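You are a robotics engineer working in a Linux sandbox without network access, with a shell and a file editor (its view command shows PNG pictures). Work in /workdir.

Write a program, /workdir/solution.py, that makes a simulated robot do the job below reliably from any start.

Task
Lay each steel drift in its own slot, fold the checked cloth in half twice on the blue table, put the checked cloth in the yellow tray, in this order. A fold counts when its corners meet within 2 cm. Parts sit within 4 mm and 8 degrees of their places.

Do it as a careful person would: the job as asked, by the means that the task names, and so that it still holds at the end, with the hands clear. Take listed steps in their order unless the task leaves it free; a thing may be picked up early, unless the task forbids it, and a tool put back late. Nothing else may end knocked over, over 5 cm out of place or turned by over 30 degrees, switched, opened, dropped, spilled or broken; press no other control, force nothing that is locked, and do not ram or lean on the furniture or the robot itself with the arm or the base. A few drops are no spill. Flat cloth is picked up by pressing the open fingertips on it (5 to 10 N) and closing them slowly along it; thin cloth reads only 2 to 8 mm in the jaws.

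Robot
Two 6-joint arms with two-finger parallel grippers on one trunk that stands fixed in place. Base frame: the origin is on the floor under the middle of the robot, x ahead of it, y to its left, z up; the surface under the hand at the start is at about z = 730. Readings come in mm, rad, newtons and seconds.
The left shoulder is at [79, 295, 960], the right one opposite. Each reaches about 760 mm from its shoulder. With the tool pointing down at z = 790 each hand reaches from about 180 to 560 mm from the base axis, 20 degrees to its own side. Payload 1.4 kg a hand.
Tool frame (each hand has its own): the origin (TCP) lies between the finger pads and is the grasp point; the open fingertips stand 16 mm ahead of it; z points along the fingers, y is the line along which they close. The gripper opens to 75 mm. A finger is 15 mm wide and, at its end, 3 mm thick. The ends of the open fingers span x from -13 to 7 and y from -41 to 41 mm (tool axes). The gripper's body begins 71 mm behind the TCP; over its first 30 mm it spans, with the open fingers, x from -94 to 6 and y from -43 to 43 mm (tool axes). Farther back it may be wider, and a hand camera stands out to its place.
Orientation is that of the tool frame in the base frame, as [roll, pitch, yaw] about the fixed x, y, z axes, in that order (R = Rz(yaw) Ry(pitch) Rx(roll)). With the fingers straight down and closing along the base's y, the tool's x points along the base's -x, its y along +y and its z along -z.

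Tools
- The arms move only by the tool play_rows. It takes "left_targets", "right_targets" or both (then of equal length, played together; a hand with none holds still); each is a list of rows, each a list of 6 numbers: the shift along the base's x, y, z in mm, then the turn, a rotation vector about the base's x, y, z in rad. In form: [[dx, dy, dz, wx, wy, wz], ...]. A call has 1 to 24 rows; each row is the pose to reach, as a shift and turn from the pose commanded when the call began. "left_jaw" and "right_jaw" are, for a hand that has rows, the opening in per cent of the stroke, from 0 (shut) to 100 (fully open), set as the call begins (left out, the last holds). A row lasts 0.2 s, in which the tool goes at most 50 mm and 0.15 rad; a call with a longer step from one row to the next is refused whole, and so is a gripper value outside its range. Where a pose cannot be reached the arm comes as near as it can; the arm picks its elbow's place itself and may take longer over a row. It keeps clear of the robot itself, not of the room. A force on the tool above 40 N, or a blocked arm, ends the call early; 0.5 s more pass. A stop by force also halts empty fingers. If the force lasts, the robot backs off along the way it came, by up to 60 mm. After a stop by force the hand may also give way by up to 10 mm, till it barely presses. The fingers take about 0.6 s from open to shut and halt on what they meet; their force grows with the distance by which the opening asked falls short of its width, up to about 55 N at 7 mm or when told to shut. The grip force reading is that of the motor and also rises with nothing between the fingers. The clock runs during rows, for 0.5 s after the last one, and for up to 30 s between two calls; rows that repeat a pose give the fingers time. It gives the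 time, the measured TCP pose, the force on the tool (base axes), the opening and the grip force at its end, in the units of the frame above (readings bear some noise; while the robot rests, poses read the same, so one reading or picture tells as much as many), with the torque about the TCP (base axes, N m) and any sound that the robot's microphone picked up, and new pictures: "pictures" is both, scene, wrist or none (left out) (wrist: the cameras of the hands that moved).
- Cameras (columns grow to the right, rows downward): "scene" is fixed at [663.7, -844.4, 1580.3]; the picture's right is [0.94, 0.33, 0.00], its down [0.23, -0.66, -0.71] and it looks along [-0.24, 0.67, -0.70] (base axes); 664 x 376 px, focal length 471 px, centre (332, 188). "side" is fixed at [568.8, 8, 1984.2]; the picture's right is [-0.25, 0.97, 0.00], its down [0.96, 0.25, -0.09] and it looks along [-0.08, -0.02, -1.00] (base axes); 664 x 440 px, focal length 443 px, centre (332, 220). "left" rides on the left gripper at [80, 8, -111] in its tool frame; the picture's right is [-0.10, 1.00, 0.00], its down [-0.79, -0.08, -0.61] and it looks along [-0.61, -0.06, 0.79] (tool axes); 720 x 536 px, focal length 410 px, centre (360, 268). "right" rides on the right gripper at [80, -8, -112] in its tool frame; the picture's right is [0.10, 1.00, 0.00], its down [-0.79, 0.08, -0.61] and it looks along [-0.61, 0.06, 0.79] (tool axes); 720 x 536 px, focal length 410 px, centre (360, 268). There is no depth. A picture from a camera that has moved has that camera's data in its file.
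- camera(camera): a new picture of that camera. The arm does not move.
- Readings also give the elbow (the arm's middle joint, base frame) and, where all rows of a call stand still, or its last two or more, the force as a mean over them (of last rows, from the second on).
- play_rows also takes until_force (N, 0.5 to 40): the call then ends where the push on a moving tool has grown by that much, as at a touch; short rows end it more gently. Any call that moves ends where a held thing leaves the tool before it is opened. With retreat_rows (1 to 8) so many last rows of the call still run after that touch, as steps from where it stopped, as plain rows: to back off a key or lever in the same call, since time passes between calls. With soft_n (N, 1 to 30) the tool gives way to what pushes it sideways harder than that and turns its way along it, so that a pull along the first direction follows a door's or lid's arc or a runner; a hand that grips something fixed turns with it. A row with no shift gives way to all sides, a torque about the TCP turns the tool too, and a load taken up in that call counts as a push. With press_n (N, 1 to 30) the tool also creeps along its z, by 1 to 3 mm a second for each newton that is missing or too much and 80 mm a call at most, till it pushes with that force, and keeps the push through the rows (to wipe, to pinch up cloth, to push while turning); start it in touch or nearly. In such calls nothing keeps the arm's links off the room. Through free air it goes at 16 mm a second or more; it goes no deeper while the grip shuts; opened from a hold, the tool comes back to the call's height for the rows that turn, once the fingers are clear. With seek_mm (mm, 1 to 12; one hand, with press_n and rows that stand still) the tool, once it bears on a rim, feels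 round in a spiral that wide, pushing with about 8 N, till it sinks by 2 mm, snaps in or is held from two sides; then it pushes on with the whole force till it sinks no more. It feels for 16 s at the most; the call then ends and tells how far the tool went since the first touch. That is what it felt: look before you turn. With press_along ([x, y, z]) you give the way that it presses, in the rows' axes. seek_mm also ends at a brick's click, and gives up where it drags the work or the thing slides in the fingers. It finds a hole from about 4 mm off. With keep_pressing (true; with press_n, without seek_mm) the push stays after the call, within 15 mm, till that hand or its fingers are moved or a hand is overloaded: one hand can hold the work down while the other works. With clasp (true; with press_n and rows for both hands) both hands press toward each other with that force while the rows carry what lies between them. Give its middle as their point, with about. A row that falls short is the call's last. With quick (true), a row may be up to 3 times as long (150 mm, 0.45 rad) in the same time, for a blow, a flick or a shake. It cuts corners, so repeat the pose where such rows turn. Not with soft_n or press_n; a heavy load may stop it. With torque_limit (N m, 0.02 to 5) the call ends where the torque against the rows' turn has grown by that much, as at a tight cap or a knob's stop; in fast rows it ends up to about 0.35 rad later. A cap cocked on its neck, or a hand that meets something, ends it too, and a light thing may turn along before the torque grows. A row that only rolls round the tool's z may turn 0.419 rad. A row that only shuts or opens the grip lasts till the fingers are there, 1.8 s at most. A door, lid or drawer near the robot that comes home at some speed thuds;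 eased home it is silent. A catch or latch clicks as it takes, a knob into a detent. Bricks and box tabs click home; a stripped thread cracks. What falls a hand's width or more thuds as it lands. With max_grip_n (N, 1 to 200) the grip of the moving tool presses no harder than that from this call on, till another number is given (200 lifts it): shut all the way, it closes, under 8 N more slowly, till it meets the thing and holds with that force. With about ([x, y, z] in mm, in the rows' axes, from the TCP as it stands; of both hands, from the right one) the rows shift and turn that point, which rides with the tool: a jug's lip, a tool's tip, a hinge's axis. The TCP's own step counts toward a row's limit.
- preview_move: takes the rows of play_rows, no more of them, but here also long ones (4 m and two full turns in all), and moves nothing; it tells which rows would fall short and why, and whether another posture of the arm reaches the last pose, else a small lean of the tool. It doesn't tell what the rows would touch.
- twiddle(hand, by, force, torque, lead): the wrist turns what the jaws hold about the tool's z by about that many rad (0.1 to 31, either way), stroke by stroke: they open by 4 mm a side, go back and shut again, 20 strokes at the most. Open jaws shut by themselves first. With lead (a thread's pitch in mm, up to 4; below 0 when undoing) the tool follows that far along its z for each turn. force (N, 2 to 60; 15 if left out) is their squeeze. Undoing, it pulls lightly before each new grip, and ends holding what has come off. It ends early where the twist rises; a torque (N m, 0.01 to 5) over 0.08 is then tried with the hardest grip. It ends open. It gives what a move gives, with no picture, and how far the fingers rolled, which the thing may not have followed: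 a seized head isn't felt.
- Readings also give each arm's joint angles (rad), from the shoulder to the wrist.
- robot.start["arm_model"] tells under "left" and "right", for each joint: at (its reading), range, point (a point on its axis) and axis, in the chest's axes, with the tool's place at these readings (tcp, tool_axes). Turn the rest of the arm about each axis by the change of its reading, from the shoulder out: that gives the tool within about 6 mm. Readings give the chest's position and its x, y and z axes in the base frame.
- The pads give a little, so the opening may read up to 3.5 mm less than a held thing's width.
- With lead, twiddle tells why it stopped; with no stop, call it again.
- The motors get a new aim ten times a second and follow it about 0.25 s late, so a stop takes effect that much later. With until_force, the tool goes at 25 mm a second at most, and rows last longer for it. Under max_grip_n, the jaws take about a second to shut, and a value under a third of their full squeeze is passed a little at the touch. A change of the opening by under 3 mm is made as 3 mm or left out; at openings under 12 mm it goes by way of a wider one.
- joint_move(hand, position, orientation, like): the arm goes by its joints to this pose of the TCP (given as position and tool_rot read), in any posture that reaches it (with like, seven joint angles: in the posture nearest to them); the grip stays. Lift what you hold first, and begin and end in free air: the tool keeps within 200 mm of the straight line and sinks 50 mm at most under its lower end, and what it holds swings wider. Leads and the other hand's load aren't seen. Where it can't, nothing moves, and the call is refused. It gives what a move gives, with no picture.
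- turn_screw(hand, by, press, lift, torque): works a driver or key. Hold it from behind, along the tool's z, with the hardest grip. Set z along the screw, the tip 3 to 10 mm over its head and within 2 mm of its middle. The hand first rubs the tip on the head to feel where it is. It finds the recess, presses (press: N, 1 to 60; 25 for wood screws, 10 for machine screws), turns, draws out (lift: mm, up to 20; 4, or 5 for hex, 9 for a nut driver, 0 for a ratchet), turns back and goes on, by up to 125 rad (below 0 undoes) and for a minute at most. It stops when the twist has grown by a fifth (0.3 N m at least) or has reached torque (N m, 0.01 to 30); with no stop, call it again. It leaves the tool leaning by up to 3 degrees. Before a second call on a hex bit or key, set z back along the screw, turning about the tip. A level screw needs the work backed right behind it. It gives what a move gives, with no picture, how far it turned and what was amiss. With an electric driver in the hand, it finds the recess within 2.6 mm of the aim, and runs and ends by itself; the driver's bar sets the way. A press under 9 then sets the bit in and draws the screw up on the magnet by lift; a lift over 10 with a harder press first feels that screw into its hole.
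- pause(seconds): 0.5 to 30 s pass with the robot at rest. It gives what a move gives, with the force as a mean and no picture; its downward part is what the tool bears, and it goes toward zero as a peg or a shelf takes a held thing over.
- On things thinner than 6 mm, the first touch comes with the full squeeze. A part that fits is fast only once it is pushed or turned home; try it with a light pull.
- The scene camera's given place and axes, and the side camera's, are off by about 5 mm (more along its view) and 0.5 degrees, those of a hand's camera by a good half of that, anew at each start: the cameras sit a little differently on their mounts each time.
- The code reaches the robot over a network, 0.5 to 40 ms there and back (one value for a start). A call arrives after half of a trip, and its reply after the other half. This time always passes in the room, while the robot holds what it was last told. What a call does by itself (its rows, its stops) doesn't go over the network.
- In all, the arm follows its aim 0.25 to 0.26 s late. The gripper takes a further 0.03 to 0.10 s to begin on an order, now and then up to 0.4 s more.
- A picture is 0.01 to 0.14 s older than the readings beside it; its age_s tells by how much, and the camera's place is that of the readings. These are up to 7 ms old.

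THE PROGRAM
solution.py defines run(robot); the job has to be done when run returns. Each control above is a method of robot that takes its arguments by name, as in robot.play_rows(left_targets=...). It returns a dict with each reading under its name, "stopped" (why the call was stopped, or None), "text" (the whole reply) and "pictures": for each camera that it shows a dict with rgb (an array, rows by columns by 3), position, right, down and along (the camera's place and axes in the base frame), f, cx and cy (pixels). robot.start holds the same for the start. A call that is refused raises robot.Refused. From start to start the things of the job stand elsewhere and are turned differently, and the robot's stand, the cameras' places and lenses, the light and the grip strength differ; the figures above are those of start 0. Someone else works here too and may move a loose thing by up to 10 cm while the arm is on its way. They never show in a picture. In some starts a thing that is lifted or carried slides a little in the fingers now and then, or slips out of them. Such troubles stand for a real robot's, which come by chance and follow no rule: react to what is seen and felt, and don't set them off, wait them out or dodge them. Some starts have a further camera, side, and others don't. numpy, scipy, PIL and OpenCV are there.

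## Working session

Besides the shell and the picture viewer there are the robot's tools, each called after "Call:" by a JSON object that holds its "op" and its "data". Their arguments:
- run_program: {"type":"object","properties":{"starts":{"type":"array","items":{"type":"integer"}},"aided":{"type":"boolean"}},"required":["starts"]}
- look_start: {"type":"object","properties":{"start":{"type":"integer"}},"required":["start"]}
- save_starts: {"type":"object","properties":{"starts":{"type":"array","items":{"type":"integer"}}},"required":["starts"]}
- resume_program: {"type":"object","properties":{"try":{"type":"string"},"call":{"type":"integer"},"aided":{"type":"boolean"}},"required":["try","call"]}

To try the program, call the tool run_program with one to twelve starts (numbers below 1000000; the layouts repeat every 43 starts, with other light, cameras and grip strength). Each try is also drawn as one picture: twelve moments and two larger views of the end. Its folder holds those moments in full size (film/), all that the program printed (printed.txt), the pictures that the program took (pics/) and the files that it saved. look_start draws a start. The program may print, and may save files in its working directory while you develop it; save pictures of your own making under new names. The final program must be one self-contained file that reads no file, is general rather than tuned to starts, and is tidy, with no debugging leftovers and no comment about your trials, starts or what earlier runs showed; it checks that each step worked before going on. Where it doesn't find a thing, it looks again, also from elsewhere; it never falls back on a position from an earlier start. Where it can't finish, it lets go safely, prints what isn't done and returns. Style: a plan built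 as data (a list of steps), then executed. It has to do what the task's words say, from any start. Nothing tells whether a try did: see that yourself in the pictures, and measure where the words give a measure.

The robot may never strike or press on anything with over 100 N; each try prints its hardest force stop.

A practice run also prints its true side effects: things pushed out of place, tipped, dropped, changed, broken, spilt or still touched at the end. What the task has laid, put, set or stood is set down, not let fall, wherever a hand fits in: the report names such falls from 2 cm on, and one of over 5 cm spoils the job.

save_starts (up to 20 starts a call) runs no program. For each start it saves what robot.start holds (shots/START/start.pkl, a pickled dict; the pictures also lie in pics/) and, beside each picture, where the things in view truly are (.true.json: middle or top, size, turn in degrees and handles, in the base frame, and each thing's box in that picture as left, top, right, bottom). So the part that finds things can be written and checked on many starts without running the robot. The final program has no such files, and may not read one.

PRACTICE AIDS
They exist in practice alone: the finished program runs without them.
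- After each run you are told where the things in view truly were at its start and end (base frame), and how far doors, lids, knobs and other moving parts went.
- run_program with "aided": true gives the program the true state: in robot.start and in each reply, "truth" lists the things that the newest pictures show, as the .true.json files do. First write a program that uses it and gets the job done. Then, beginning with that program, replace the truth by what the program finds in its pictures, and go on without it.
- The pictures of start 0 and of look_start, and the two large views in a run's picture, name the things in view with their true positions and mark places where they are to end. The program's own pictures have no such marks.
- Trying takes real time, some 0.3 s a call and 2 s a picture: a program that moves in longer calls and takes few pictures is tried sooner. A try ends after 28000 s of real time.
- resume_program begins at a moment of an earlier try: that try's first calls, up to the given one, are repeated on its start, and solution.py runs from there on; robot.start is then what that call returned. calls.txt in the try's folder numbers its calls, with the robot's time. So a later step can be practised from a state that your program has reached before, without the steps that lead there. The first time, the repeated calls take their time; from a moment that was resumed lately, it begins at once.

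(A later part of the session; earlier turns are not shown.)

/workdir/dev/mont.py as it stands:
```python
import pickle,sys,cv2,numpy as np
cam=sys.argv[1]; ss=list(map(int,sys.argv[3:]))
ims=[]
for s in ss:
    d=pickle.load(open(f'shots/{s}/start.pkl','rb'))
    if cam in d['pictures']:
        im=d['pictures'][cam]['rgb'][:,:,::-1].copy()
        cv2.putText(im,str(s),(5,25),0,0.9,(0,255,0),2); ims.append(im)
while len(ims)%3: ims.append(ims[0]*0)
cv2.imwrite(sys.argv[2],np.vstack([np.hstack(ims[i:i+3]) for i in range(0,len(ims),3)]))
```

View /workdir/dev/m1.png

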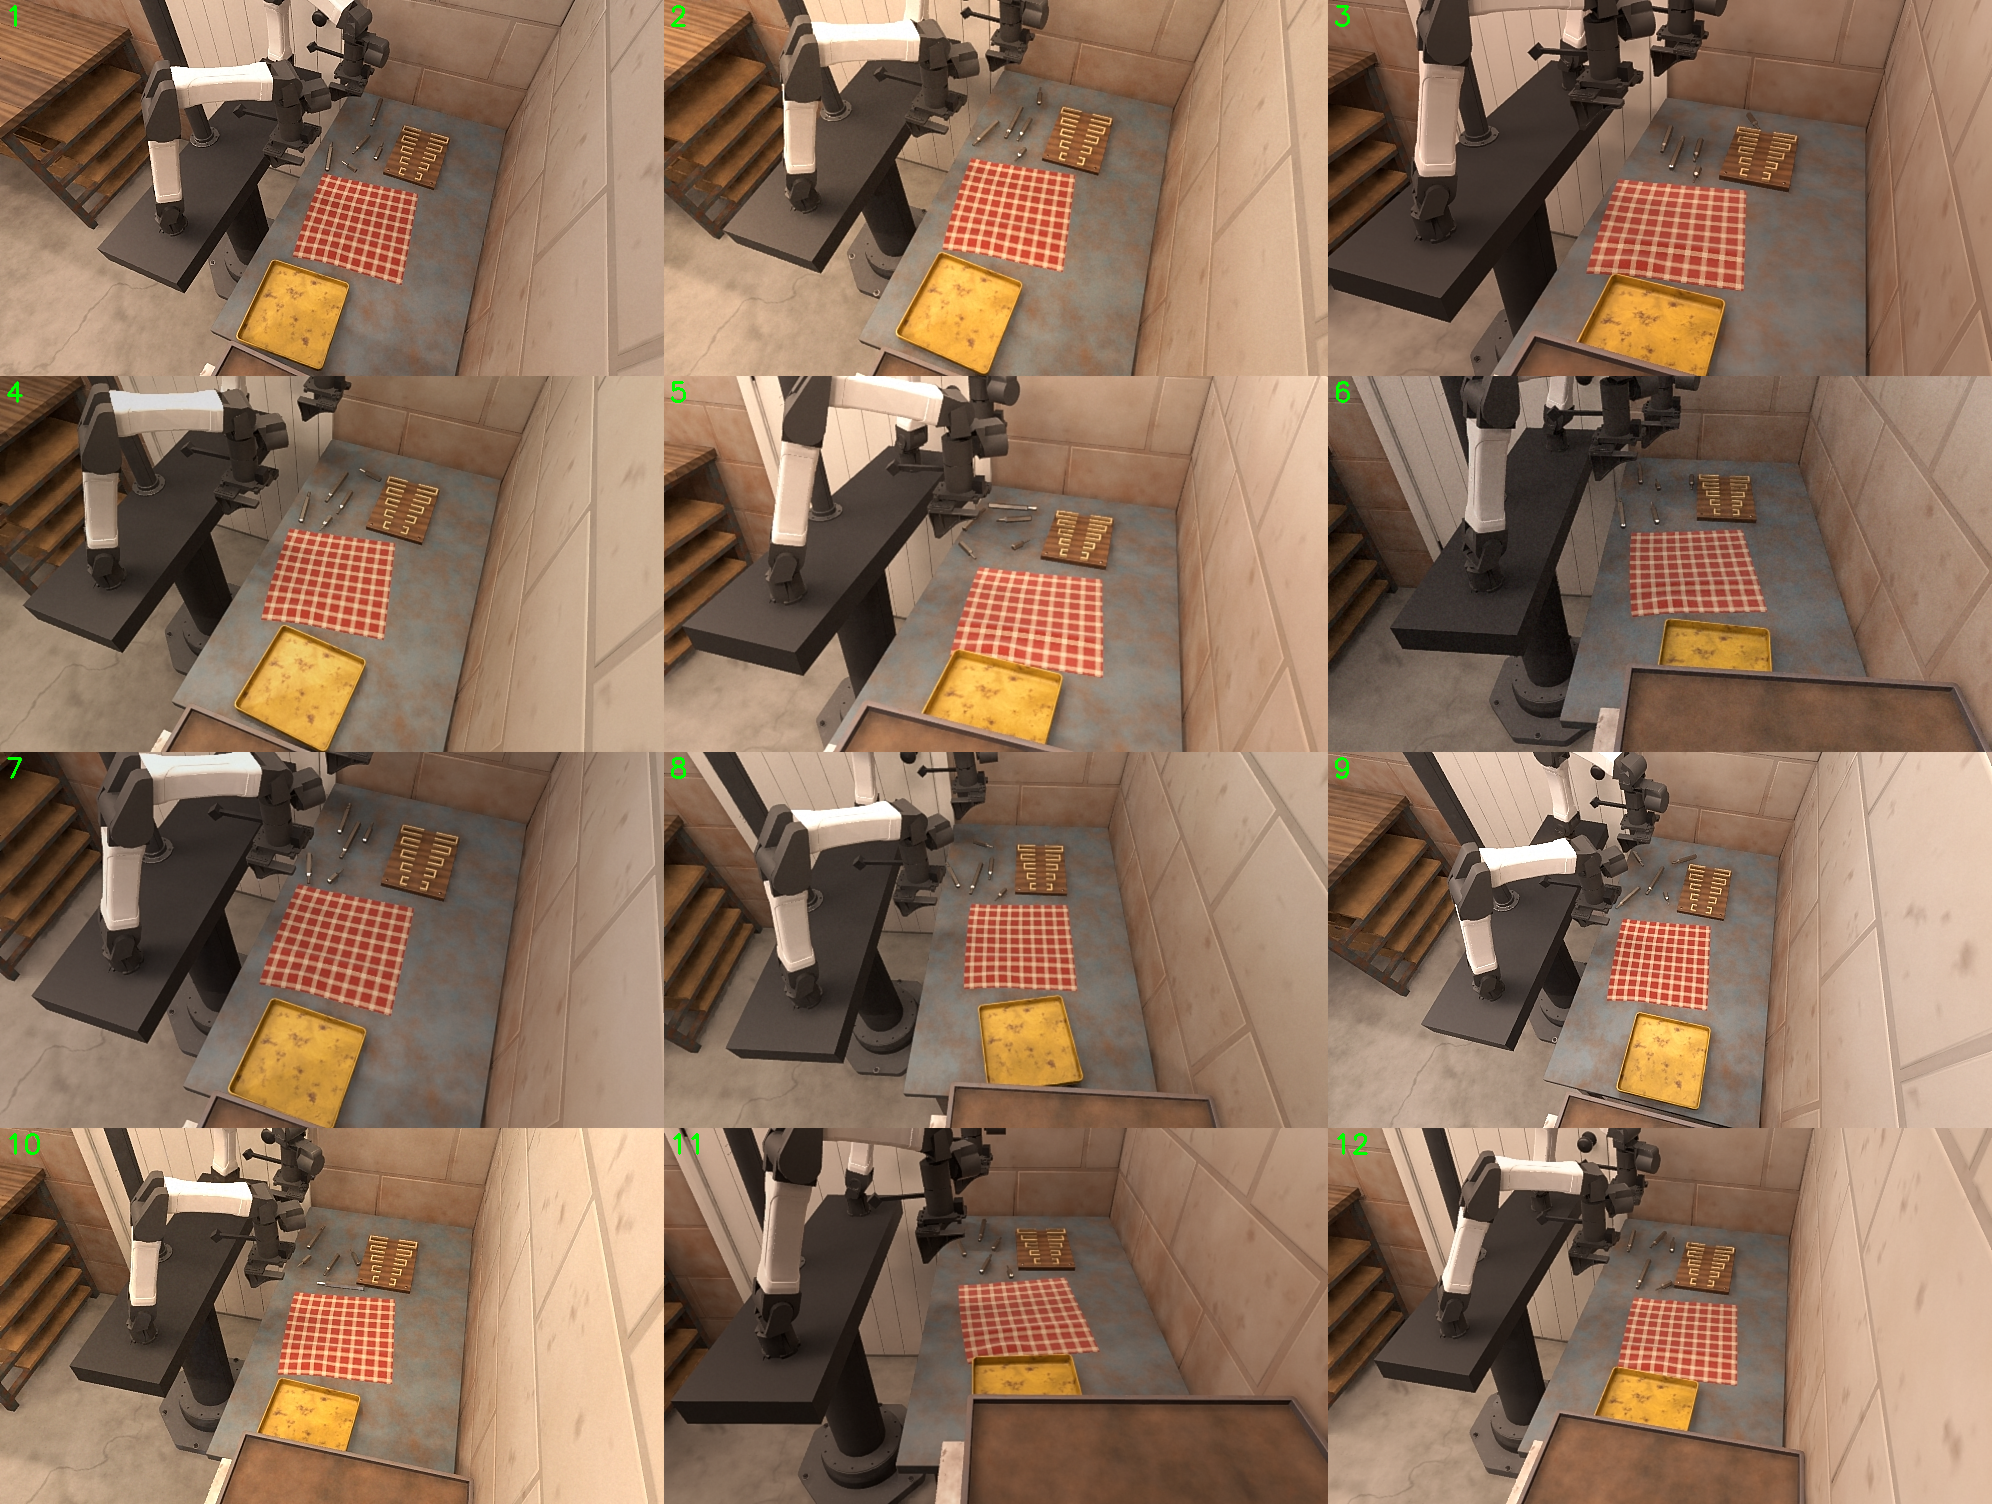

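```bash
cd /workdir; cat > dev/summ2.py <<'E'
import pickle, json, glob, numpy as np
names=set()
for s in range(60):
    d=pickle.load(open(f'shots/{s}/start.pkl','rb'))
    T={}
    for f in glob.glob(f'shots/{s}/pics/*.true.json'):
        for t in json.load(open(f))['things']:
            T[t['name']+('_top' if 'top' in t else '')]=t
    names|=set(T)
    c=T['checked cloth']; co=np.array(c['corners'])[:,:2]
    e=co[1]-co[0]
    dr=np.array([t['centre'] for n,t in T.items() if 'drift' in n])
    print(s,'side' in d['pictures'],'tab',T['blue table_top']['top'],'cloth',c['centre'][:2],int(np.degrees(np.arctan2(e[1],e[0]))),np.linalg.norm(co-np.roll(co,1,0),axis=1).round().astype(int),'xmax',co[:,0].max(),'tray',T['yellow tray_top']['top'][:2],T['yellow tray_top']['yaw'],len(dr),dr.min(0)[:2],dr.max(0)[:2])
print(names)
E
python3 dev/summ2.py;  python3 dev/mont.py left dev/m1.png 1 2 3 4 5 6
```

```text
0 True tab [545.0, -15.0, 730.0] cloth [493.0, -95.0] 7 [311 315 315 315] xmax 673.0 tray [422.0, -390.0] -96.0 5 [303. 145.] [458. 377.]
1 True tab [545.0, 35.0, 730.0] cloth [485.0, -35.0] 6 [315 314 316 315] xmax 662.0 tray [429.0, -353.0] -86.0 5 [303. 159.] [452. 444.]
2 True tab [595.0, -15.0, 730.0] cloth [516.0, -73.0] 7 [316 313 315 315] xmax 694.0 tray [495.0, -387.0] -93.0 5 [348. 118.] [477. 394.]
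3 True tab [545.0, 35.0, 730.0] cloth [435.0, -31.0] 8 [316 314 316 315] xmax 617.0 tray [479.0, -329.0] -90.0 5 [320. 168.] [533. 467.]
4 True tab [595.0, 35.0, 730.0] cloth [515.0, -30.0] 10 [316 313 315 314] xmax 700.0 tray [560.0, -338.0] -94.0 5 [344. 147.] [485. 403.]
5 True tab [545.0, -15.0, 730.0] cloth [520.0, -92.0] 5 [313 315 315 315] xmax 695.0 tray [504.0, -377.0] -92.0 5 [267. 101.] [431. 360.]
6 True tab [545.0, -15.0, 730.0] cloth [485.0, -85.0] 6 [315 314 316 314] xmax 662.0 tray [534.0, -403.0] -94.0 5 [272. 142.] [476. 372.]
7 True tab [545.0, 35.0, 730.0] cloth [448.0, -38.0] 3 [316 314 316 316] xmax 616.0 tray [461.0, -355.0] -92.0 5 [294. 166.] [411. 388.]
8 True tab [595.0, 35.0, 730.0] cloth [562.0, -28.0] 1 [315 313 315 315] xmax 725.0 tray [587.0, -342.0] -79.0 5 [327. 164.] [497. 416.]
9 True tab [545.0, 35.0, 730.0] cloth [485.0, -35.0] 6 [315 314 316 315] xmax 662.0 tray [568.0, -346.0] -90.0 5 [292. 194.] [472. 433.]
10 True tab [595.0, -15.0, 730.0] cloth [535.0, -85.0] 6 [315 314 316 314] xmax 712.0 tray [522.0, -403.0] -93.0 5 [356. 107.] [514. 319.]
11 True tab [595.0, 35.0, 730.0] cloth [546.0, -40.0] 7 [316 314 316 316] xmax 725.0 tray [542.0, -329.0] -88.0 5 [361. 159.] [518. 419.]
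12 True tab [595.0, -15.0, 730.0] cloth [602.0, -88.0] 3 [308 316 315 315] xmax 774.0 tray [562.0, -370.0] -92.0 5 [354. 120.] [512. 367.]
13 True tab [595.0, 35.0, 730.0] cloth [535.0, -35.0] 6 [315 314 316 314] xmax 712.0 tray [587.0, -355.0] -87.0 5 [345. 131.] [517. 441.]
14 True tab [495.0, 35.0, 730.0] cloth [441.0, -49.0] 7 [315 314 315 316] xmax 619.0 tray [374.0, -344.0] -95.0 5 [240. 157.] [402. 408.]
15 True tab [595.0, -65.0, 730.0] cloth [574.0, -138.0] 5 [316 313 315 315] xmax 747.0 tray [439.0, -448.0] -93.0 5 [309.  50.] [552. 370.]
16 True tab [595.0, 35.0, 730.0] cloth [505.0, -25.0] 9 [316 314 316 315] xmax 688.0 tray [613.0, -318.0] -90.0 5 [342. 149.] [509. 392.]
17 True tab [495.0, 35.0, 730.0] cloth [479.0, -16.0] 4 [316 314 316 315] xmax 651.0 tray [390.0, -348.0] -92.0 5 [261. 190.] [413. 438.]
18 True tab [495.0, -15.0, 730.0] cloth [435.0, -85.0] 6 [315 314 316 314] xmax 612.0 tray [510.0, -387.0] -85.0 5 [255. 116.] [381. 366.]
19 True tab [495.0, 35.0, 730.0] cloth [474.0, -15.0] 14 [315 314 309 314] xmax 665.0 tray [377.0, -344.0] -84.0 5 [237. 173.] [410. 431.]
20 True tab [545.0, 85.0, 730.0] cloth [485.0, 15.0] 6 [315 314 316 315] xmax 662.0 tray [602.0, -293.0] -91.0 5 [336. 190.] [482. 509.]
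21 True tab [495.0, 35.0, 730.0] cloth [435.0, -35.0] 6 [315 314 316 315] xmax 612.0 tray [471.0, -320.0] -88.0 5 [276. 190.] [411. 422.]
22 True tab [545.0, -15.0, 730.0] cloth [485.0, -85.0] 6 [315 314 316 314] xmax 662.0 tray [464.0, -406.0] -90.0 5 [304. 115.] [424. 353.]
23 True tab [545.0, -65.0, 730.0] cloth [464.0, -125.0] 0 [316 313 316 315] xmax 623.0 tray [386.0, -449.0] -91.0 5 [297.  59.] [431. 285.]
24 True tab [545.0, -15.0, 730.0] cloth [466.0, -84.0] 9 [316 313 315 315] xmax 648.0 tray [429.0, -382.0] -88.0 5 [278. 140.] [475. 372.]
25 True tab [545.0, -15.0, 730.0] cloth [492.0, -93.0] 8 [316 313 315 315] xmax 671.0 tray [483.0, -386.0] -84.0 5 [286. 115.] [446. 391.]
26 True tab [545.0, -15.0, 730.0] cloth [485.0, -85.0] 6 [315 314 316 314] xmax 662.0 tray [488.0, -407.0] -91.0 5 [337. 104.] [446. 359.]
27 True tab [495.0, 35.0, 730.0] cloth [435.0, -35.0] 6 [315 314 316 315] xmax 612.0 tray [396.0, -344.0] -92.0 5 [254. 140.] [398. 389.]
28 True tab [545.0, -15.0, 730.0] cloth [473.0, -68.0] 4 [316 314 316 315] xmax 642.0 tray [530.0, -381.0] -86.0 5 [300. 124.] [507. 406.]
29 True tab [545.0, -15.0, 730.0] cloth [468.0, -67.0] 5 [317 314 316 316] xmax 642.0 tray [483.0, -405.0] -93.0 5 [317. 189.] [464. 390.]
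30 True tab [545.0, -15.0, 730.0] cloth [485.0, -85.0] 6 [315 314 316 314] xmax 662.0 tray [502.0, -407.0] -89.0 5 [315.  95.] [457. 293.]
31 True tab [545.0, -15.0, 730.0] cloth [485.0, -85.0] 6 [315 314 316 314] xmax 662.0 tray [557.0, -367.0] -90.0 5 [321. 123.] [463. 374.]
32 True tab [595.0, -65.0, 730.0] cloth [485.0, -137.0] 6 [316 314 316 316] xmax 661.0 tray [566.0, -421.0] -89.0 5 [332. 117.] [514. 288.]
33 True tab [595.0, 85.0, 730.0] cloth [586.0, 34.0] 88 [313 315 315 316] xmax 750.0 tray [474.0, -305.0] -86.0 5 [335. 245.] [496. 463.]
34 True tab [495.0, 85.0, 730.0] cloth [426.0, 27.0] 6 [315 313 315 315] xmax 602.0 tray [400.0, -293.0] -96.0 5 [240. 260.] [405. 490.]
35 True tab [545.0, 85.0, 730.0] cloth [465.0, 6.0] 8 [315 314 315 315] xmax 645.0 tray [529.0, -282.0] -86.0 5 [308. 264.] [456. 482.]
36 True tab [595.0, 35.0, 730.0] cloth [517.0, -25.0] 5 [316 314 315 315] xmax 690.0 tray [511.0, -344.0] -85.0 5 [339. 153.] [483. 406.]
37 True tab [495.0, 35.0, 730.0] cloth [402.0, -37.0] 8 [316 314 316 314] xmax 583.0 tray [476.0, -342.0] -84.0 5 [254. 181.] [397. 428.]
38 True tab [545.0, 85.0, 730.0] cloth [470.0, 20.0] 6 [316 314 316 315] xmax 647.0 tray [444.0, -292.0] -89.0 5 [290. 254.] [465. 498.]
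39 True tab [595.0, 35.0, 730.0] cloth [580.0, -30.0] 5 [316 315 316 315] xmax 755.0 tray [592.0, -336.0] -89.0 5 [362. 165.] [521. 397.]
40 True tab [595.0, -15.0, 730.0] cloth [535.0, -85.0] 6 [315 314 316 314] xmax 712.0 tray [541.0, -387.0] -88.0 5 [349. 117.] [503. 303.]
41 True tab [545.0, -15.0, 730.0] cloth [485.0, -85.0] 6 [315 314 316 314] xmax 662.0 tray [427.0, -397.0] -91.0 5 [332. 123.] [458. 342.]
42 True tab [545.0, 35.0, 730.0] cloth [465.0, -46.0] 7 [317 313 315 315] xmax 642.0 tray [509.0, -340.0] -95.0 5 [303. 231.] [446. 458.]
43 True tab [545.0, -15.0, 730.0] cloth [493.0, -95.0] 7 [311 315 315 315] xmax 673.0 tray [422.0, -390.0] -96.0 5 [303. 145.] [458. 377.]
44 True tab [545.0, 35.0, 730.0] cloth [485.0, -35.0] 6 [315 314 316 315] xmax 662.0 tray [429.0, -353.0] -86.0 5 [303. 159.] [452. 444.]
45 True tab [595.0, -15.0, 730.0] cloth [516.0, -73.0] 7 [316 313 315 315] xmax 694.0 tray [495.0, -387.0] -93.0 5 [348. 118.] [477. 394.]
46 True tab [545.0, 35.0, 730.0] cloth [435.0, -31.0] 8 [316 314 316 315] xmax 617.0 tray [479.0, -329.0] -90.0 5 [320. 168.] [533. 467.]
47 True tab [595.0, 35.0, 730.0] cloth [515.0, -30.0] 10 [316 313 315 314] xmax 700.0 tray [560.0, -338.0] -94.0 5 [344. 147.] [485. 403.]
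48 True tab [545.0, -15.0, 730.0] cloth [520.0, -92.0] 5 [313 315 315 315] xmax 695.0 tray [504.0, -377.0] -92.0 5 [267. 101.] [431. 360.]
49 True tab [545.0, -15.0, 730.0] cloth [485.0, -85.0] 6 [315 314 316 314] xmax 662.0 tray [534.0, -403.0] -94.0 5 [272. 142.] [476. 372.]
50 True tab [545.0, 35.0, 730.0] cloth [448.0, -38.0] 3 [316 314 316 316] xmax 616.0 tray [461.0, -355.0] -92.0 5 [294. 166.] [411. 388.]
51 True tab [595.0, 35.0, 730.0] cloth [562.0, -28.0] 1 [315 313 315 315] xmax 725.0 tray [587.0, -342.0] -79.0 5 [327. 164.] [497. 416.]
52 True tab [545.0, 35.0, 730.0] cloth [485.0, -35.0] 6 [315 314 316 315] xmax 662.0 tray [568.0, -346.0] -90.0 5 [292. 194.] [472. 433.]
53 True tab [595.0, -15.0, 730.0] cloth [535.0, -85.0] 6 [315 314 316 314] xmax 712.0 tray [522.0, -403.0] -93.0 5 [356. 107.] [514. 319.]
54 True tab [595.0, 35.0, 730.0] cloth [546.0, -40.0] 7 [316 314 316 316] xmax 725.0 tray [542.0, -329.0] -88.0 5 [361. 159.] [518. 419.]
55 True tab [595.0, -15.0, 730.0] cloth [602.0, -88.0] 3 [308 316 315 315] xmax 774.0 tray [562.0, -370.0] -92.0 5 [354. 120.] [512. 367.]
56 True tab [595.0, 35.0, 730.0] cloth [535.0, -35.0] 6 [315 314 316 315] xmax 712.0 tray [587.0, -355.0] -87.0 5 [345. 131.] [517. 441.]
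57 True tab [495.0, 35.0, 730.0] cloth [441.0, -49.0] 7 [315 314 315 316] xmax 619.0 tray [374.0, -344.0] -95.0 5 [240. 157.] [402. 408.]
58 True tab [595.0, -65.0, 730.0] cloth [574.0, -138.0] 5 [316 313 315 315] xmax 747.0 tray [439.0, -448.0] -93.0 5 [309.  50.] [552. 370.]
59 True tab [595.0, 35.0, 730.0] cloth [505.0, -25.0] 9 [316 313 315 315] xmax 688.0 tray [614.0, -318.0] -90.0 5 [341. 150.] [509. 392.]
{'checked cloth', 'yellow tray_top', 'tiny drift', 'yellow tray', 'blue table_top', 'long drift', 'stubby drift', 'medium drift', 'short drift'}
```

View /workdir/dev/m1.png

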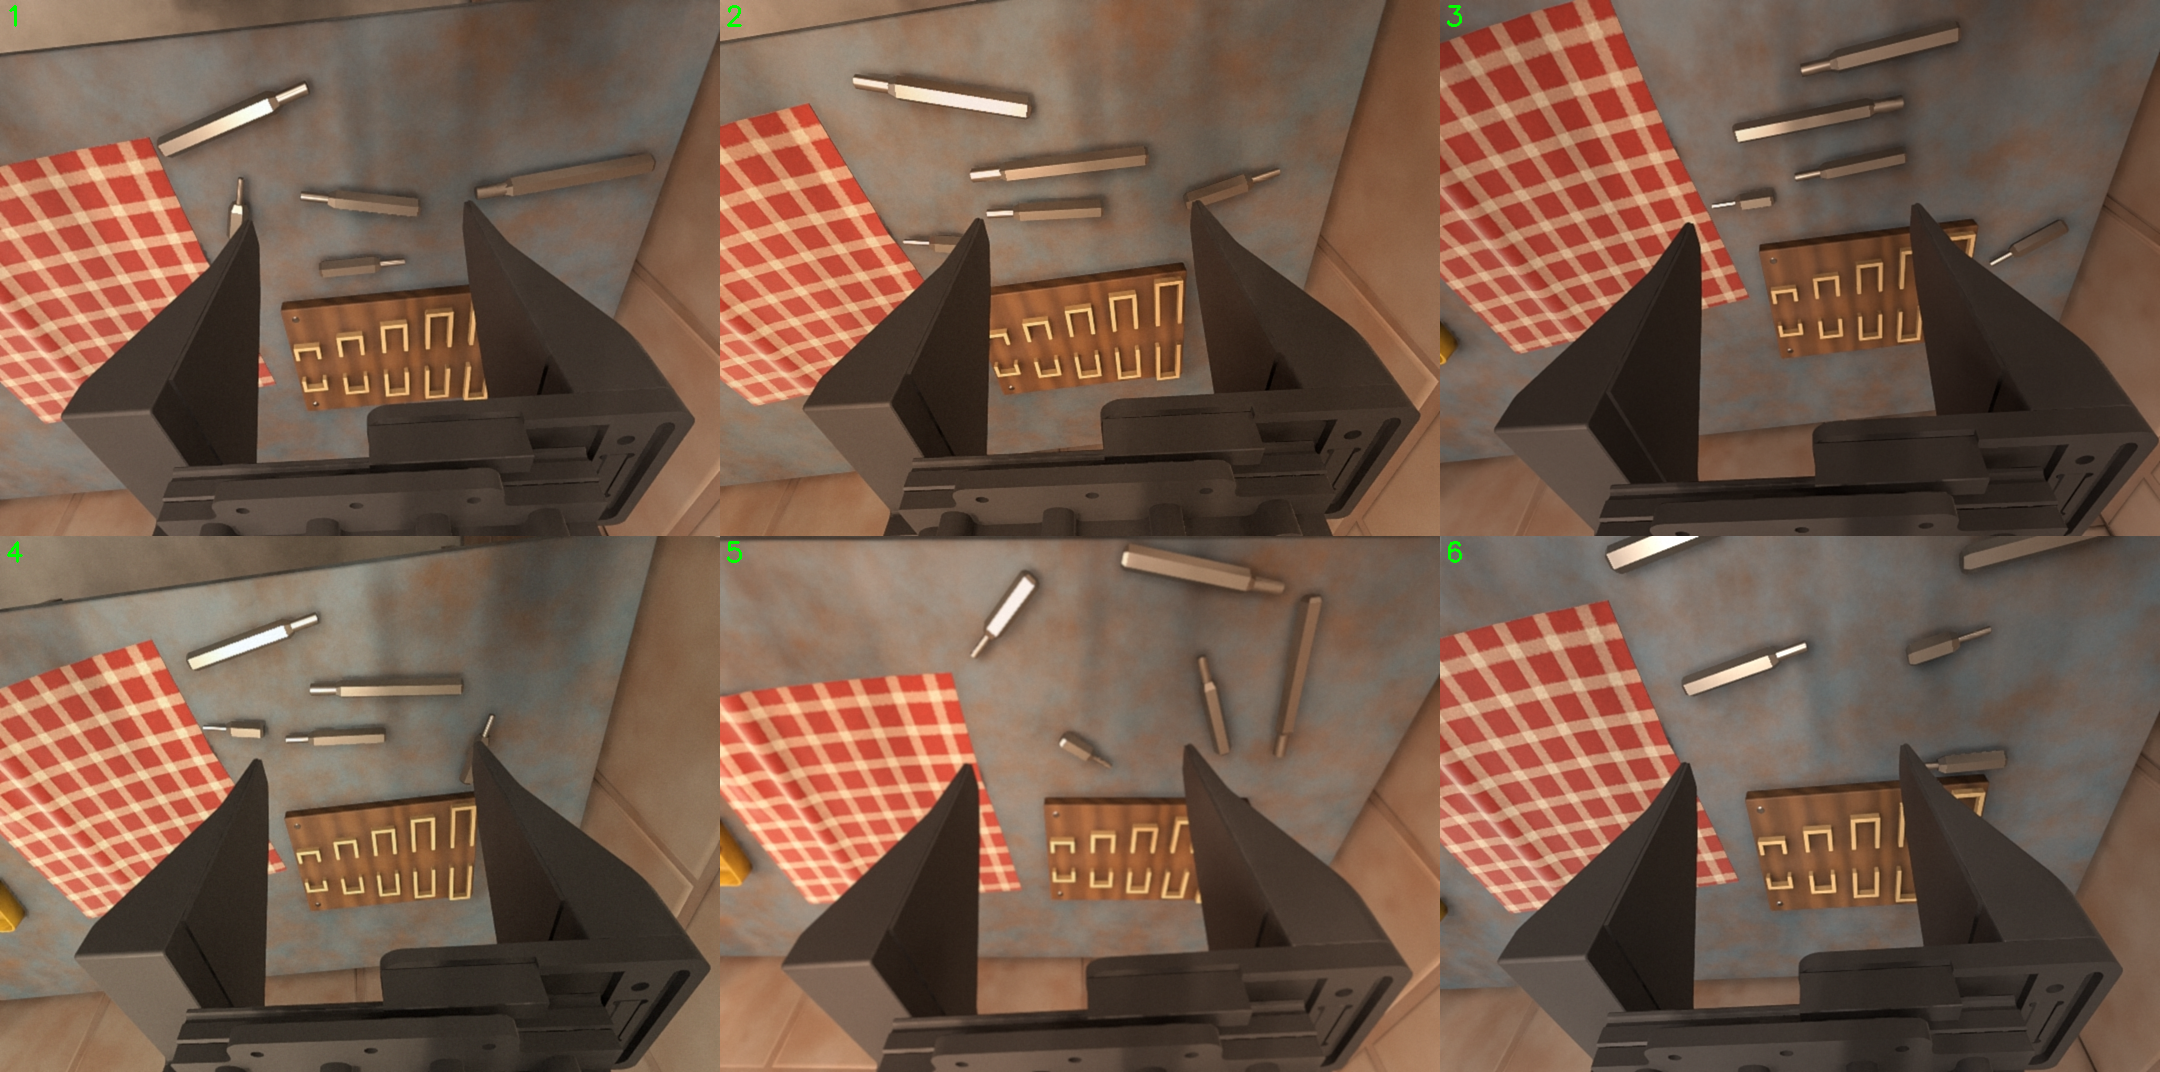

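```bash
cd /workdir; cat > dev/base.py <<'E'
import numpy as np, pickle, time, cv2
from scipy.spatial.transform import Rotation as Rot
def rv(v): return Rot.from_rotvec(v).as_matrix()
def logr(R): return Rot.from_matrix(R).as_rotvec()
DOWN=np.diag([-1.,1,-1])
def tool(yaw=0,tilt=0,side=0):
    return Rot.from_euler('z',yaw,degrees=True).as_matrix()@Rot.from_euler('y',-tilt,degrees=True).as_matrix()@Rot.from_euler('x',side,degrees=True).as_matrix()@DOWN
class Bot:
    def __init__(s,robot):
        s.r=robot; s.last=robot.start; s.log=[('start',{},robot.start)]
    def call(s,name,**k):
        t=time.time()
        out=getattr(s.r,name)(**k)
        s.last={**s.last,**out}; s.log.append((name,k,out))
        if out.get('stopped'): print('STOP',name,out['stopped'])
        return out
    def pose(s,h):
        return np.array(s.last[h+'_position'],float),Rot.from_euler('xyz',s.last[h+'_tool_rot']).as_matrix()
    def move(s,goals,step=40,hold=0,**k):
        d={}
        n=1
        for h,(p,R) in goals.items():
            p0,R0=s.pose(h)
            d[h]=np.r_[np.array(p,float)-p0,logr(R@R0.T)]
            n=max(n,int(np.ceil(np.linalg.norm(d[h][:3])/step)),int(np.ceil(np.linalg.norm(d[h][3:])/0.14)))
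        return s.rel(d,n,hold,**k)
    def rel(s,d,n,hold=0,**k):
        rows={h+'_targets':[(np.array(v,float)*min(1,(i+1)/n)).tolist() for i in range(n+hold)] for h,v in d.items()}
        return s.call('play_rows',**rows,**k)
    def save(s): pickle.dump(s.log,open('log.pkl','wb'))
E
cat > dev/e1.py <<'E'
def run(robot):
    b=Bot(robot)
    def go(h,p,R,pic=True):
        o=b.move({h:(p,R)},pictures='wrist' if pic else 'none')
        q,Q=b.pose(h)
        print(h,p,'err',(q-p).round(1),np.degrees(logr(Q@R.T)).round(1),o[h+'_ft_force'],o['time_s'],round(time.time()-t0,1))
        return o
    t0=time.time()
    o=go('left',[330,250,950],tool(0,0)); print(o['text'])
    go('left',[400,250,950],tool(0,-20))
    go('left',[480,250,920],tool(0,-10))
    go('left',[520,250,860],tool(0,0))
    go('left',[560,250,820],tool(0,0))
    go('left',[580,200,800],tool(0,15))
    go('left',[600,250,790],tool(0,25))
    go('left',[600,300,790],tool(0,25))
    go('left',[500,300,850],tool(60,0))
    go('left',[400,300,850],tool(-80,20))
    go('left',[384,187,790],tool(103,20))
    go('left',[384,187,790],tool(-77,20))
    go('left',[330,250,950],tool(0,0))
    go('right',[330,-150,950],tool(0,-10))
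    go('right',[450,-200,900],tool(0,0))
    go('right',[450,-100,850],tool(20,0))
    go('right',[600,-200,800],tool(0,30))
    go('right',[400,-250,800],tool(0,0))
    go('right',[300,-350,950],tool(0,0))
    go('left',[300,400,950],tool(0,0))
    b.call('camera',camera='scene'); b.call('camera',camera='side')
    b.save()
E
cat dev/base.py dev/e1.py > solution.py
```

```text
(no output)
```

Call:
{"op": "run_program", "data": {"starts": [0], "aided": true}}

```text
start 0: the program ran to its end; ended at 31 s after 22 calls; force stops 0; side effects: none; picture: runs/004_start0/film.png
truly, at the start (base frame, mm): long drift middle [384.0, 187.0, 738.0], turned 103.0 degrees; medium drift middle [362.0, 377.0, 738.0], turned -97.0 degrees; short drift middle [303.0, 168.0, 738.0], turned 123.0 degrees; stubby drift middle [432.0, 330.0, 738.0], turned -136.0 degrees; tiny drift middle [458.0, 145.0, 738.0], turned -45.0 degrees; checked cloth middle [493.0, -95.0, 731.0], its own corners [[316.0, 38.0, 731.0], [361.0, -270.0, 731.0], [673.0, -228.0, 731.0], [628.0, 84.0, 731.0]], 100% lying open; blue table top [545.0, -15.0, 730.0], turned -90.0 degrees; yellow tray top [422.0, -390.0, 734.0], turned -96.0 degrees; yellow tray middle [422.0, -390.0, 745.0], turned -96.0 degrees
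truly, at the end (base frame, mm): long drift middle [384.0, 187.0, 738.0], turned 103.0 degrees; medium drift middle [362.0, 377.0, 738.0], turned -97.0 degrees; short drift middle [303.0, 168.0, 738.0], turned 123.0 degrees; stubby drift middle [432.0, 330.0, 738.0], turned -136.0 degrees; tiny drift middle [458.0, 145.0, 738.0], turned -45.0 degrees; checked cloth middle [493.0, -95.0, 731.0], its own corners [[316.0, 38.0, 731.0], [361.0, -270.0, 731.0], [673.0, -228.0, 731.0], [628.0, 84.0, 731.0]], 100% lying open; blue table top [545.0, -15.0, 730.0], turned -90.0 degrees; yellow tray top [422.0, -390.0, 734.0], turned -96.0 degrees; yellow tray middle [422.0, -390.0, 745.0], turned -96.0 degrees
left [330, 250, 950] err [ 0.5  0.5 -1.8] [0.3 0.3 0.1] [1.6, 0.2, -0.7] 0.8 1.1
time_s: 0.8
left_position: [330.5, 250.5, 948.2]
left_tool_rot: [3.136, -0.005, -3.14]
left_ft_force: [1.6, 0.2, -0.7]
left_wrist_torque: [0.02, 0.01, 0.03]
left_gripper_width: 75.0
left_finger_force: 0.1
left_joint angles: [0.157, 0.188, 0.0, 1.745, 1.213, 1.574, 0.161]
left_elbow: [129.0, 289.2, 1218.9]
right_position: [269.5, -49.6, 952.4]
right_tool_rot: [3.141, 0.007, -3.14]
right_ft_force: [0.6, 0.4, 0.2]
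right_wrist_torque: [-0.02, 0.02, 0.01]
right_gripper_width: 75.0
right_finger_force: 0.1
right_joint angles: [0.782, 0.321, 0.0, 1.559, 1.257, 1.576, 0.78]
right_elbow: [132.9, -226.9, 1211.2]
left joints allow a turn about the tool's z of: [2.269, -1.92]
chest position: [-0.2, 0.0, 960.0]
chest axes: [[1.0, 0.0, 0.0], [0.0, 1.0, 0.0], [0.0, 0.0, 1.0]]
left [400, 250, 950] err [-26.3   0.4   2. ] [ 0.1 -7.2  0.2] [-1.5, 0.9, -1.0] 2.0 2.2
left [480, 250, 920] err [-95.6  -0.2  27.9] [-0.   2.6  0.2] [-1.0, 0.5, 0.2] 2.7 3.3
left [520, 250, 860] err [ 3.5 -2.6  5.1] [-0.5 -0.9 -0.5] [-1.6, 0.7, 1.3] 4.5 4.7
left [560, 250, 820] err [-30.5  -0.6  17. ] [-0.1  1.5 -0.2] [0.0, -0.2, -1.0] 5.3 5.7
left [580, 200, 800] err [10.9  2.4 11.5] [-0.3 -3.1 -0.2] [1.0, 0.1, 0.3] 6.4 6.8
left [600, 250, 790] err [ -7.6  -2.8 -15.7] [-0.1  2.4  0.2] [3.9, -1.4, -0.2] 7.4 7.9
left [600, 300, 790] err [-2.9  2.4 -2.7] [0.5 0.6 0.6] [0.3, -0.2, -0.7] 8.4 8.9
left [500, 300, 850] err [ 7.4 -0.6  5.9] [ 1.3 -1.  -0.7] [2.9, 0.7, 0.9] 10.5 10.6
left [400, 300, 850] err [0.8 1.4 1.3] [0.5 0.5 0.6] [2.5, 0.0, -0.3] 14.7 13.2
left [384, 187, 790] err [ 9.3 88.6 51.8] [  0.2  -0.3 139.2] [-1.4, 0.3, 0.4] 16.5 14.9
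left [384, 187, 790] err [ 4.1 -1.7  3.4] [-0.4 -0.2 -0.6] [0.3, 0.7, 0.3] 18.2 16.6
left [330, 250, 950] err [-5.  -1.  -8.7] [-0.6  1.1 -0.5] [0.0, -0.6, -0.9] 20.8 18.6
right [330, -150, 950] err [ 0.  -0.5  1.2] [-0.1 -0.5  0. ] [-2.1, -1.2, -0.8] 22.0 19.8
right [450, -200, 900] err [-1.8  1.6  1.4] [ 0.1  0.6 -0.3] [-1.4, 0.1, -0.4] 23.3 21.2
right [450, -100, 850] err [ 1.5 -1.7  1.4] [ 0.3 -0.3 -0.3] [-4.2, -0.9, -0.6] 24.5 22.3
right [600, -200, 800] err [2.7 3.  6.2] [-0.3 -0.5  0.9] [-0.7, 0.6, 1.0] 26.1 23.7
right [400, -250, 800] err [ -0.8  -1.7 -13.1] [-0.7  0.8 -0.4] [2.5, 0.5, 0.0] 27.8 25.3
right [300, -350, 950] err [-2.2 -0.9 -0.9] [-0.2  0.8 -0.3] [0.8, 0.4, 0.2] 29.6 26.8
left [300, 400, 950] err [0.4 1.6 3.9] [ 0.2 -0.5  0.6] [-1.2, -1.7, -0.7] 31.0 28.3
```

```bash
cd /workdir; ls runs/004_start0 runs/004_start0/pics; cat runs/004_start0/calls.txt | head -8; cat > dev/lm.py <<'E'
import pickle,sys,cv2,numpy as np
log=pickle.load(open(sys.argv[1]+'/log.pkl','rb'))
ims=[]
for a in sys.argv[3:]:
    i=int(a)
    for c,p in log[i][2]['pictures'].items():
        im=np.zeros((536,720,3),np.uint8); r=p['rgb'][:,:,::-1]; im[:r.shape[0],:r.shape[1]]=r
        cv2.putText(im,f'{i} {c}',(5,25),0,0.9,(0,255,0),2); ims.append(im)
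n=int(sys.argv[2])
while len(ims)%n: ims.append(ims[0]*0)
cv2.imwrite('dev/m1.png',np.vstack([np.hstack(ims[i:i+n]) for i in range(0,len(ims),n)]))
E
python3 dev/lm.py runs/004_start0 3 2 4 5 6 7 8 9 10 12
```

```text
runs/004_start0:
calls.txt
film
film.png
log.pkl
pics
printed.txt
solution.py

runs/004_start0/pics:
000_left.json
000_left.png
000_right.json
000_right.png
000_scene.json
000_scene.png
000_side.json
000_side.png
001_left.json
001_left.png
002_left.json
002_left.png
003_left.json
003_left.png
004_left.json
004_left.png
005_left.json
005_left.png
007_left.json
007_left.png
008_left.json
008_left.png
009_left.json
009_left.png
010_left.json
010_left.png
012_left.json
012_left.png
013_left.json
013_left.png
015_left.json
015_left.png
016_left.json
016_left.png
017_right.json
017_right.png
019_right.json
019_right.png
020_right.json
020_right.png
021_right.json
021_right.png
022_right.json
022_right.png
024_right.json
024_right.png
025_left.json
025_left.png
026_scene.json
026_scene.png
027_side.json
027_side.png
1 0.8 s play_rows
2 2.0 s play_rows
3 2.7 s play_rows
4 4.5 s play_rows
5 5.3 s play_rows
6 6.4 s play_rows
7 7.4 s play_rows
8 8.4 s play_rows
```

View /workdir/dev/m1.png

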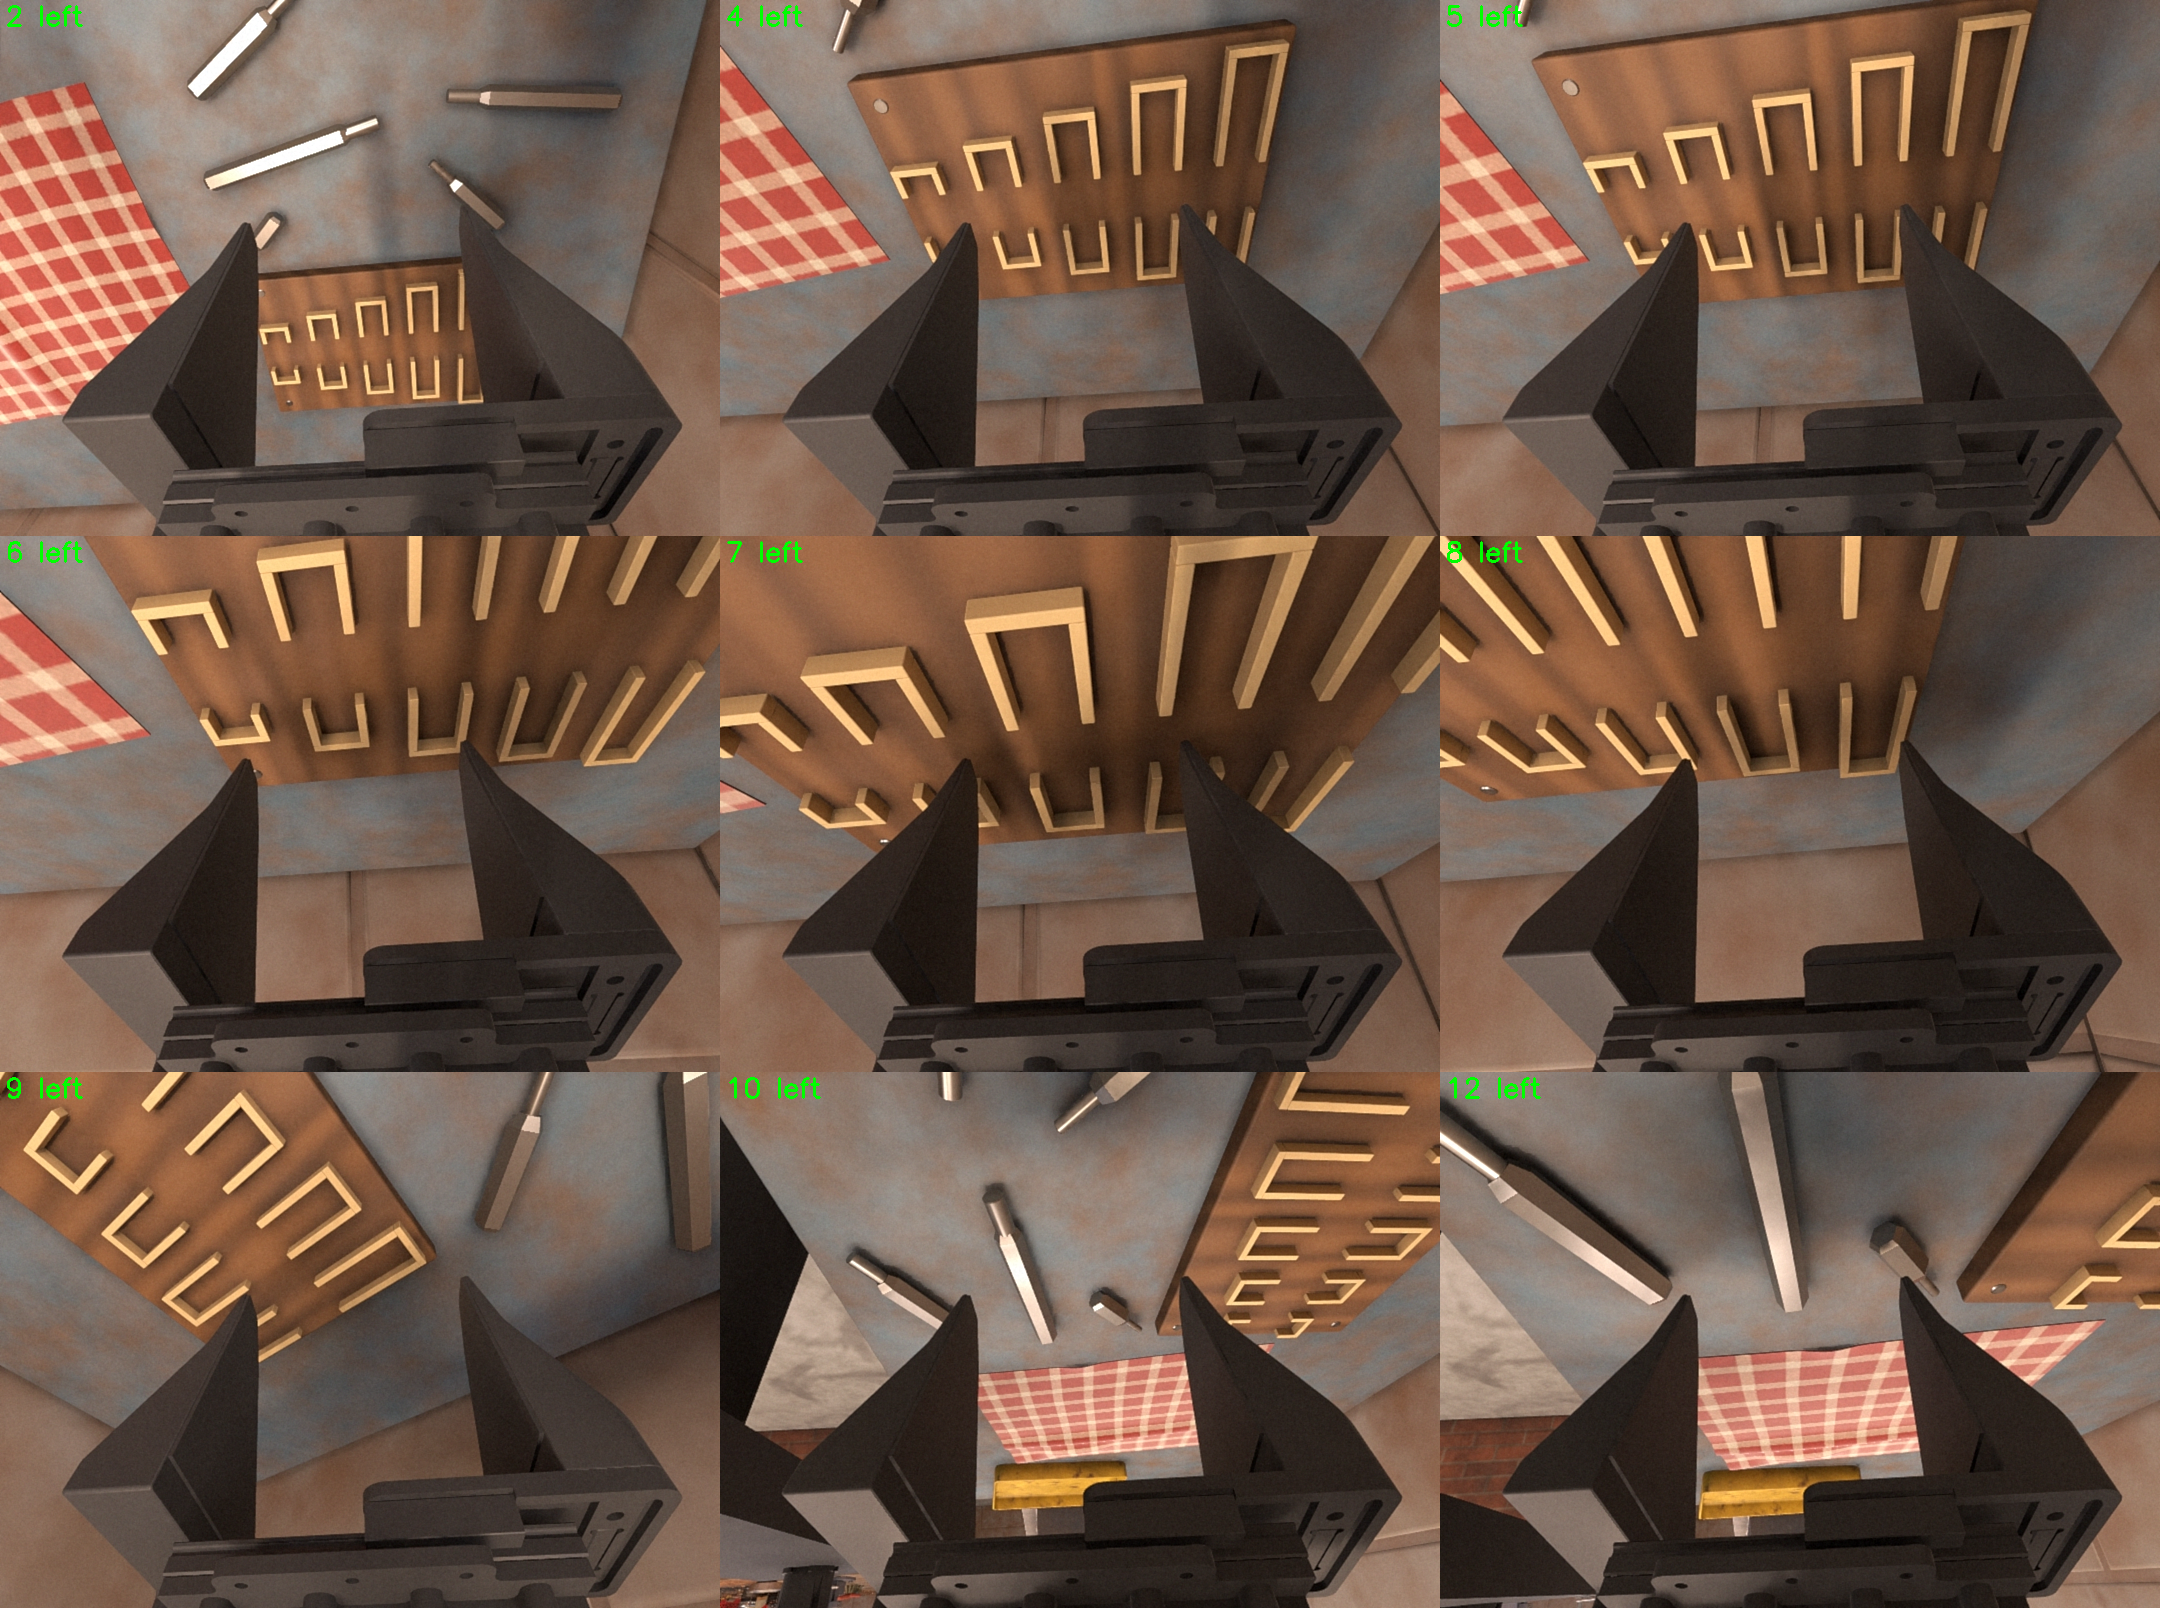

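```bash
cd /workdir; cat > dev/vis.py <<'E'
import numpy as np, cv2, pickle
from scipy.spatial.transform import Rotation as Rot
def rv(v): return Rot.from_rotvec(v).as_matrix()
def logr(R): return Rot.from_matrix(R).as_rotvec()
class Cam:
    def __init__(s,p):
        s.p=np.array(p['position'],float); R=np.array([p['right'],p['down'],p['along']],float).T
        u,_,v=np.linalg.svd(R); s.R=u@v; s.f=p['f']; s.c=np.array([p['cx'],p['cy']])-0.5; s.rgb=p['rgb']
    def proj(s,X):
        q=(np.asarray(X,float)-s.p)@s.R
        return s.f*q[...,:2]/np.maximum(q[...,2:],1e-3)+s.c
    def ray(s,uv):
        uv=np.asarray(uv,float); return np.concatenate([(uv-s.c)/s.f,np.ones(uv.shape[:-1]+(1,))],-1)@s.R.T
    def hit(s,uv,z):
        d=s.ray(uv); return s.p+d*((z-s.p[2])/d[...,2:])
    def moved(s,x):
        import copy
        c=copy.copy(s); c.p=s.p+x[:3]; c.R=rv(x[3:])@s.R; return c
def grid(x0,x1,y0,y1,res,z):
    X,Y=np.meshgrid(np.arange(x0,x1,res),np.arange(y0,y1,res),indexing='ij')
    return np.dstack([X,Y,np.full_like(X,z,dtype=float)])
def ortho(c,G,img=None,interp=cv2.INTER_LINEAR):
    uv=c.proj(G).astype(np.float32)
    return cv2.remap(c.rgb if img is None else img,uv[...,0],uv[...,1],interp)
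E
cat > dev/t1.py <<'E'
import sys; sys.path.insert(0,'dev')
from vis import *
log=pickle.load(open('runs/004_start0/log.pkl','rb'))
G=grid(230,860,-540,510,1.,730)
ims=[ortho(Cam(log[i][2]['pictures'][n]),G,interp=cv2.INTER_CUBIC) for i,n in[(22,'side'),(21,'scene'),(1,'left'),(14,'right'),(10,'left'),(15,'right')]]
cv2.imwrite('dev/m1.png',np.vstack([np.hstack(ims[i:i+2]) for i in (0,2,4)])[:,:,::-1])
E
python3 dev/t1.py
```

```text
(no output)
```

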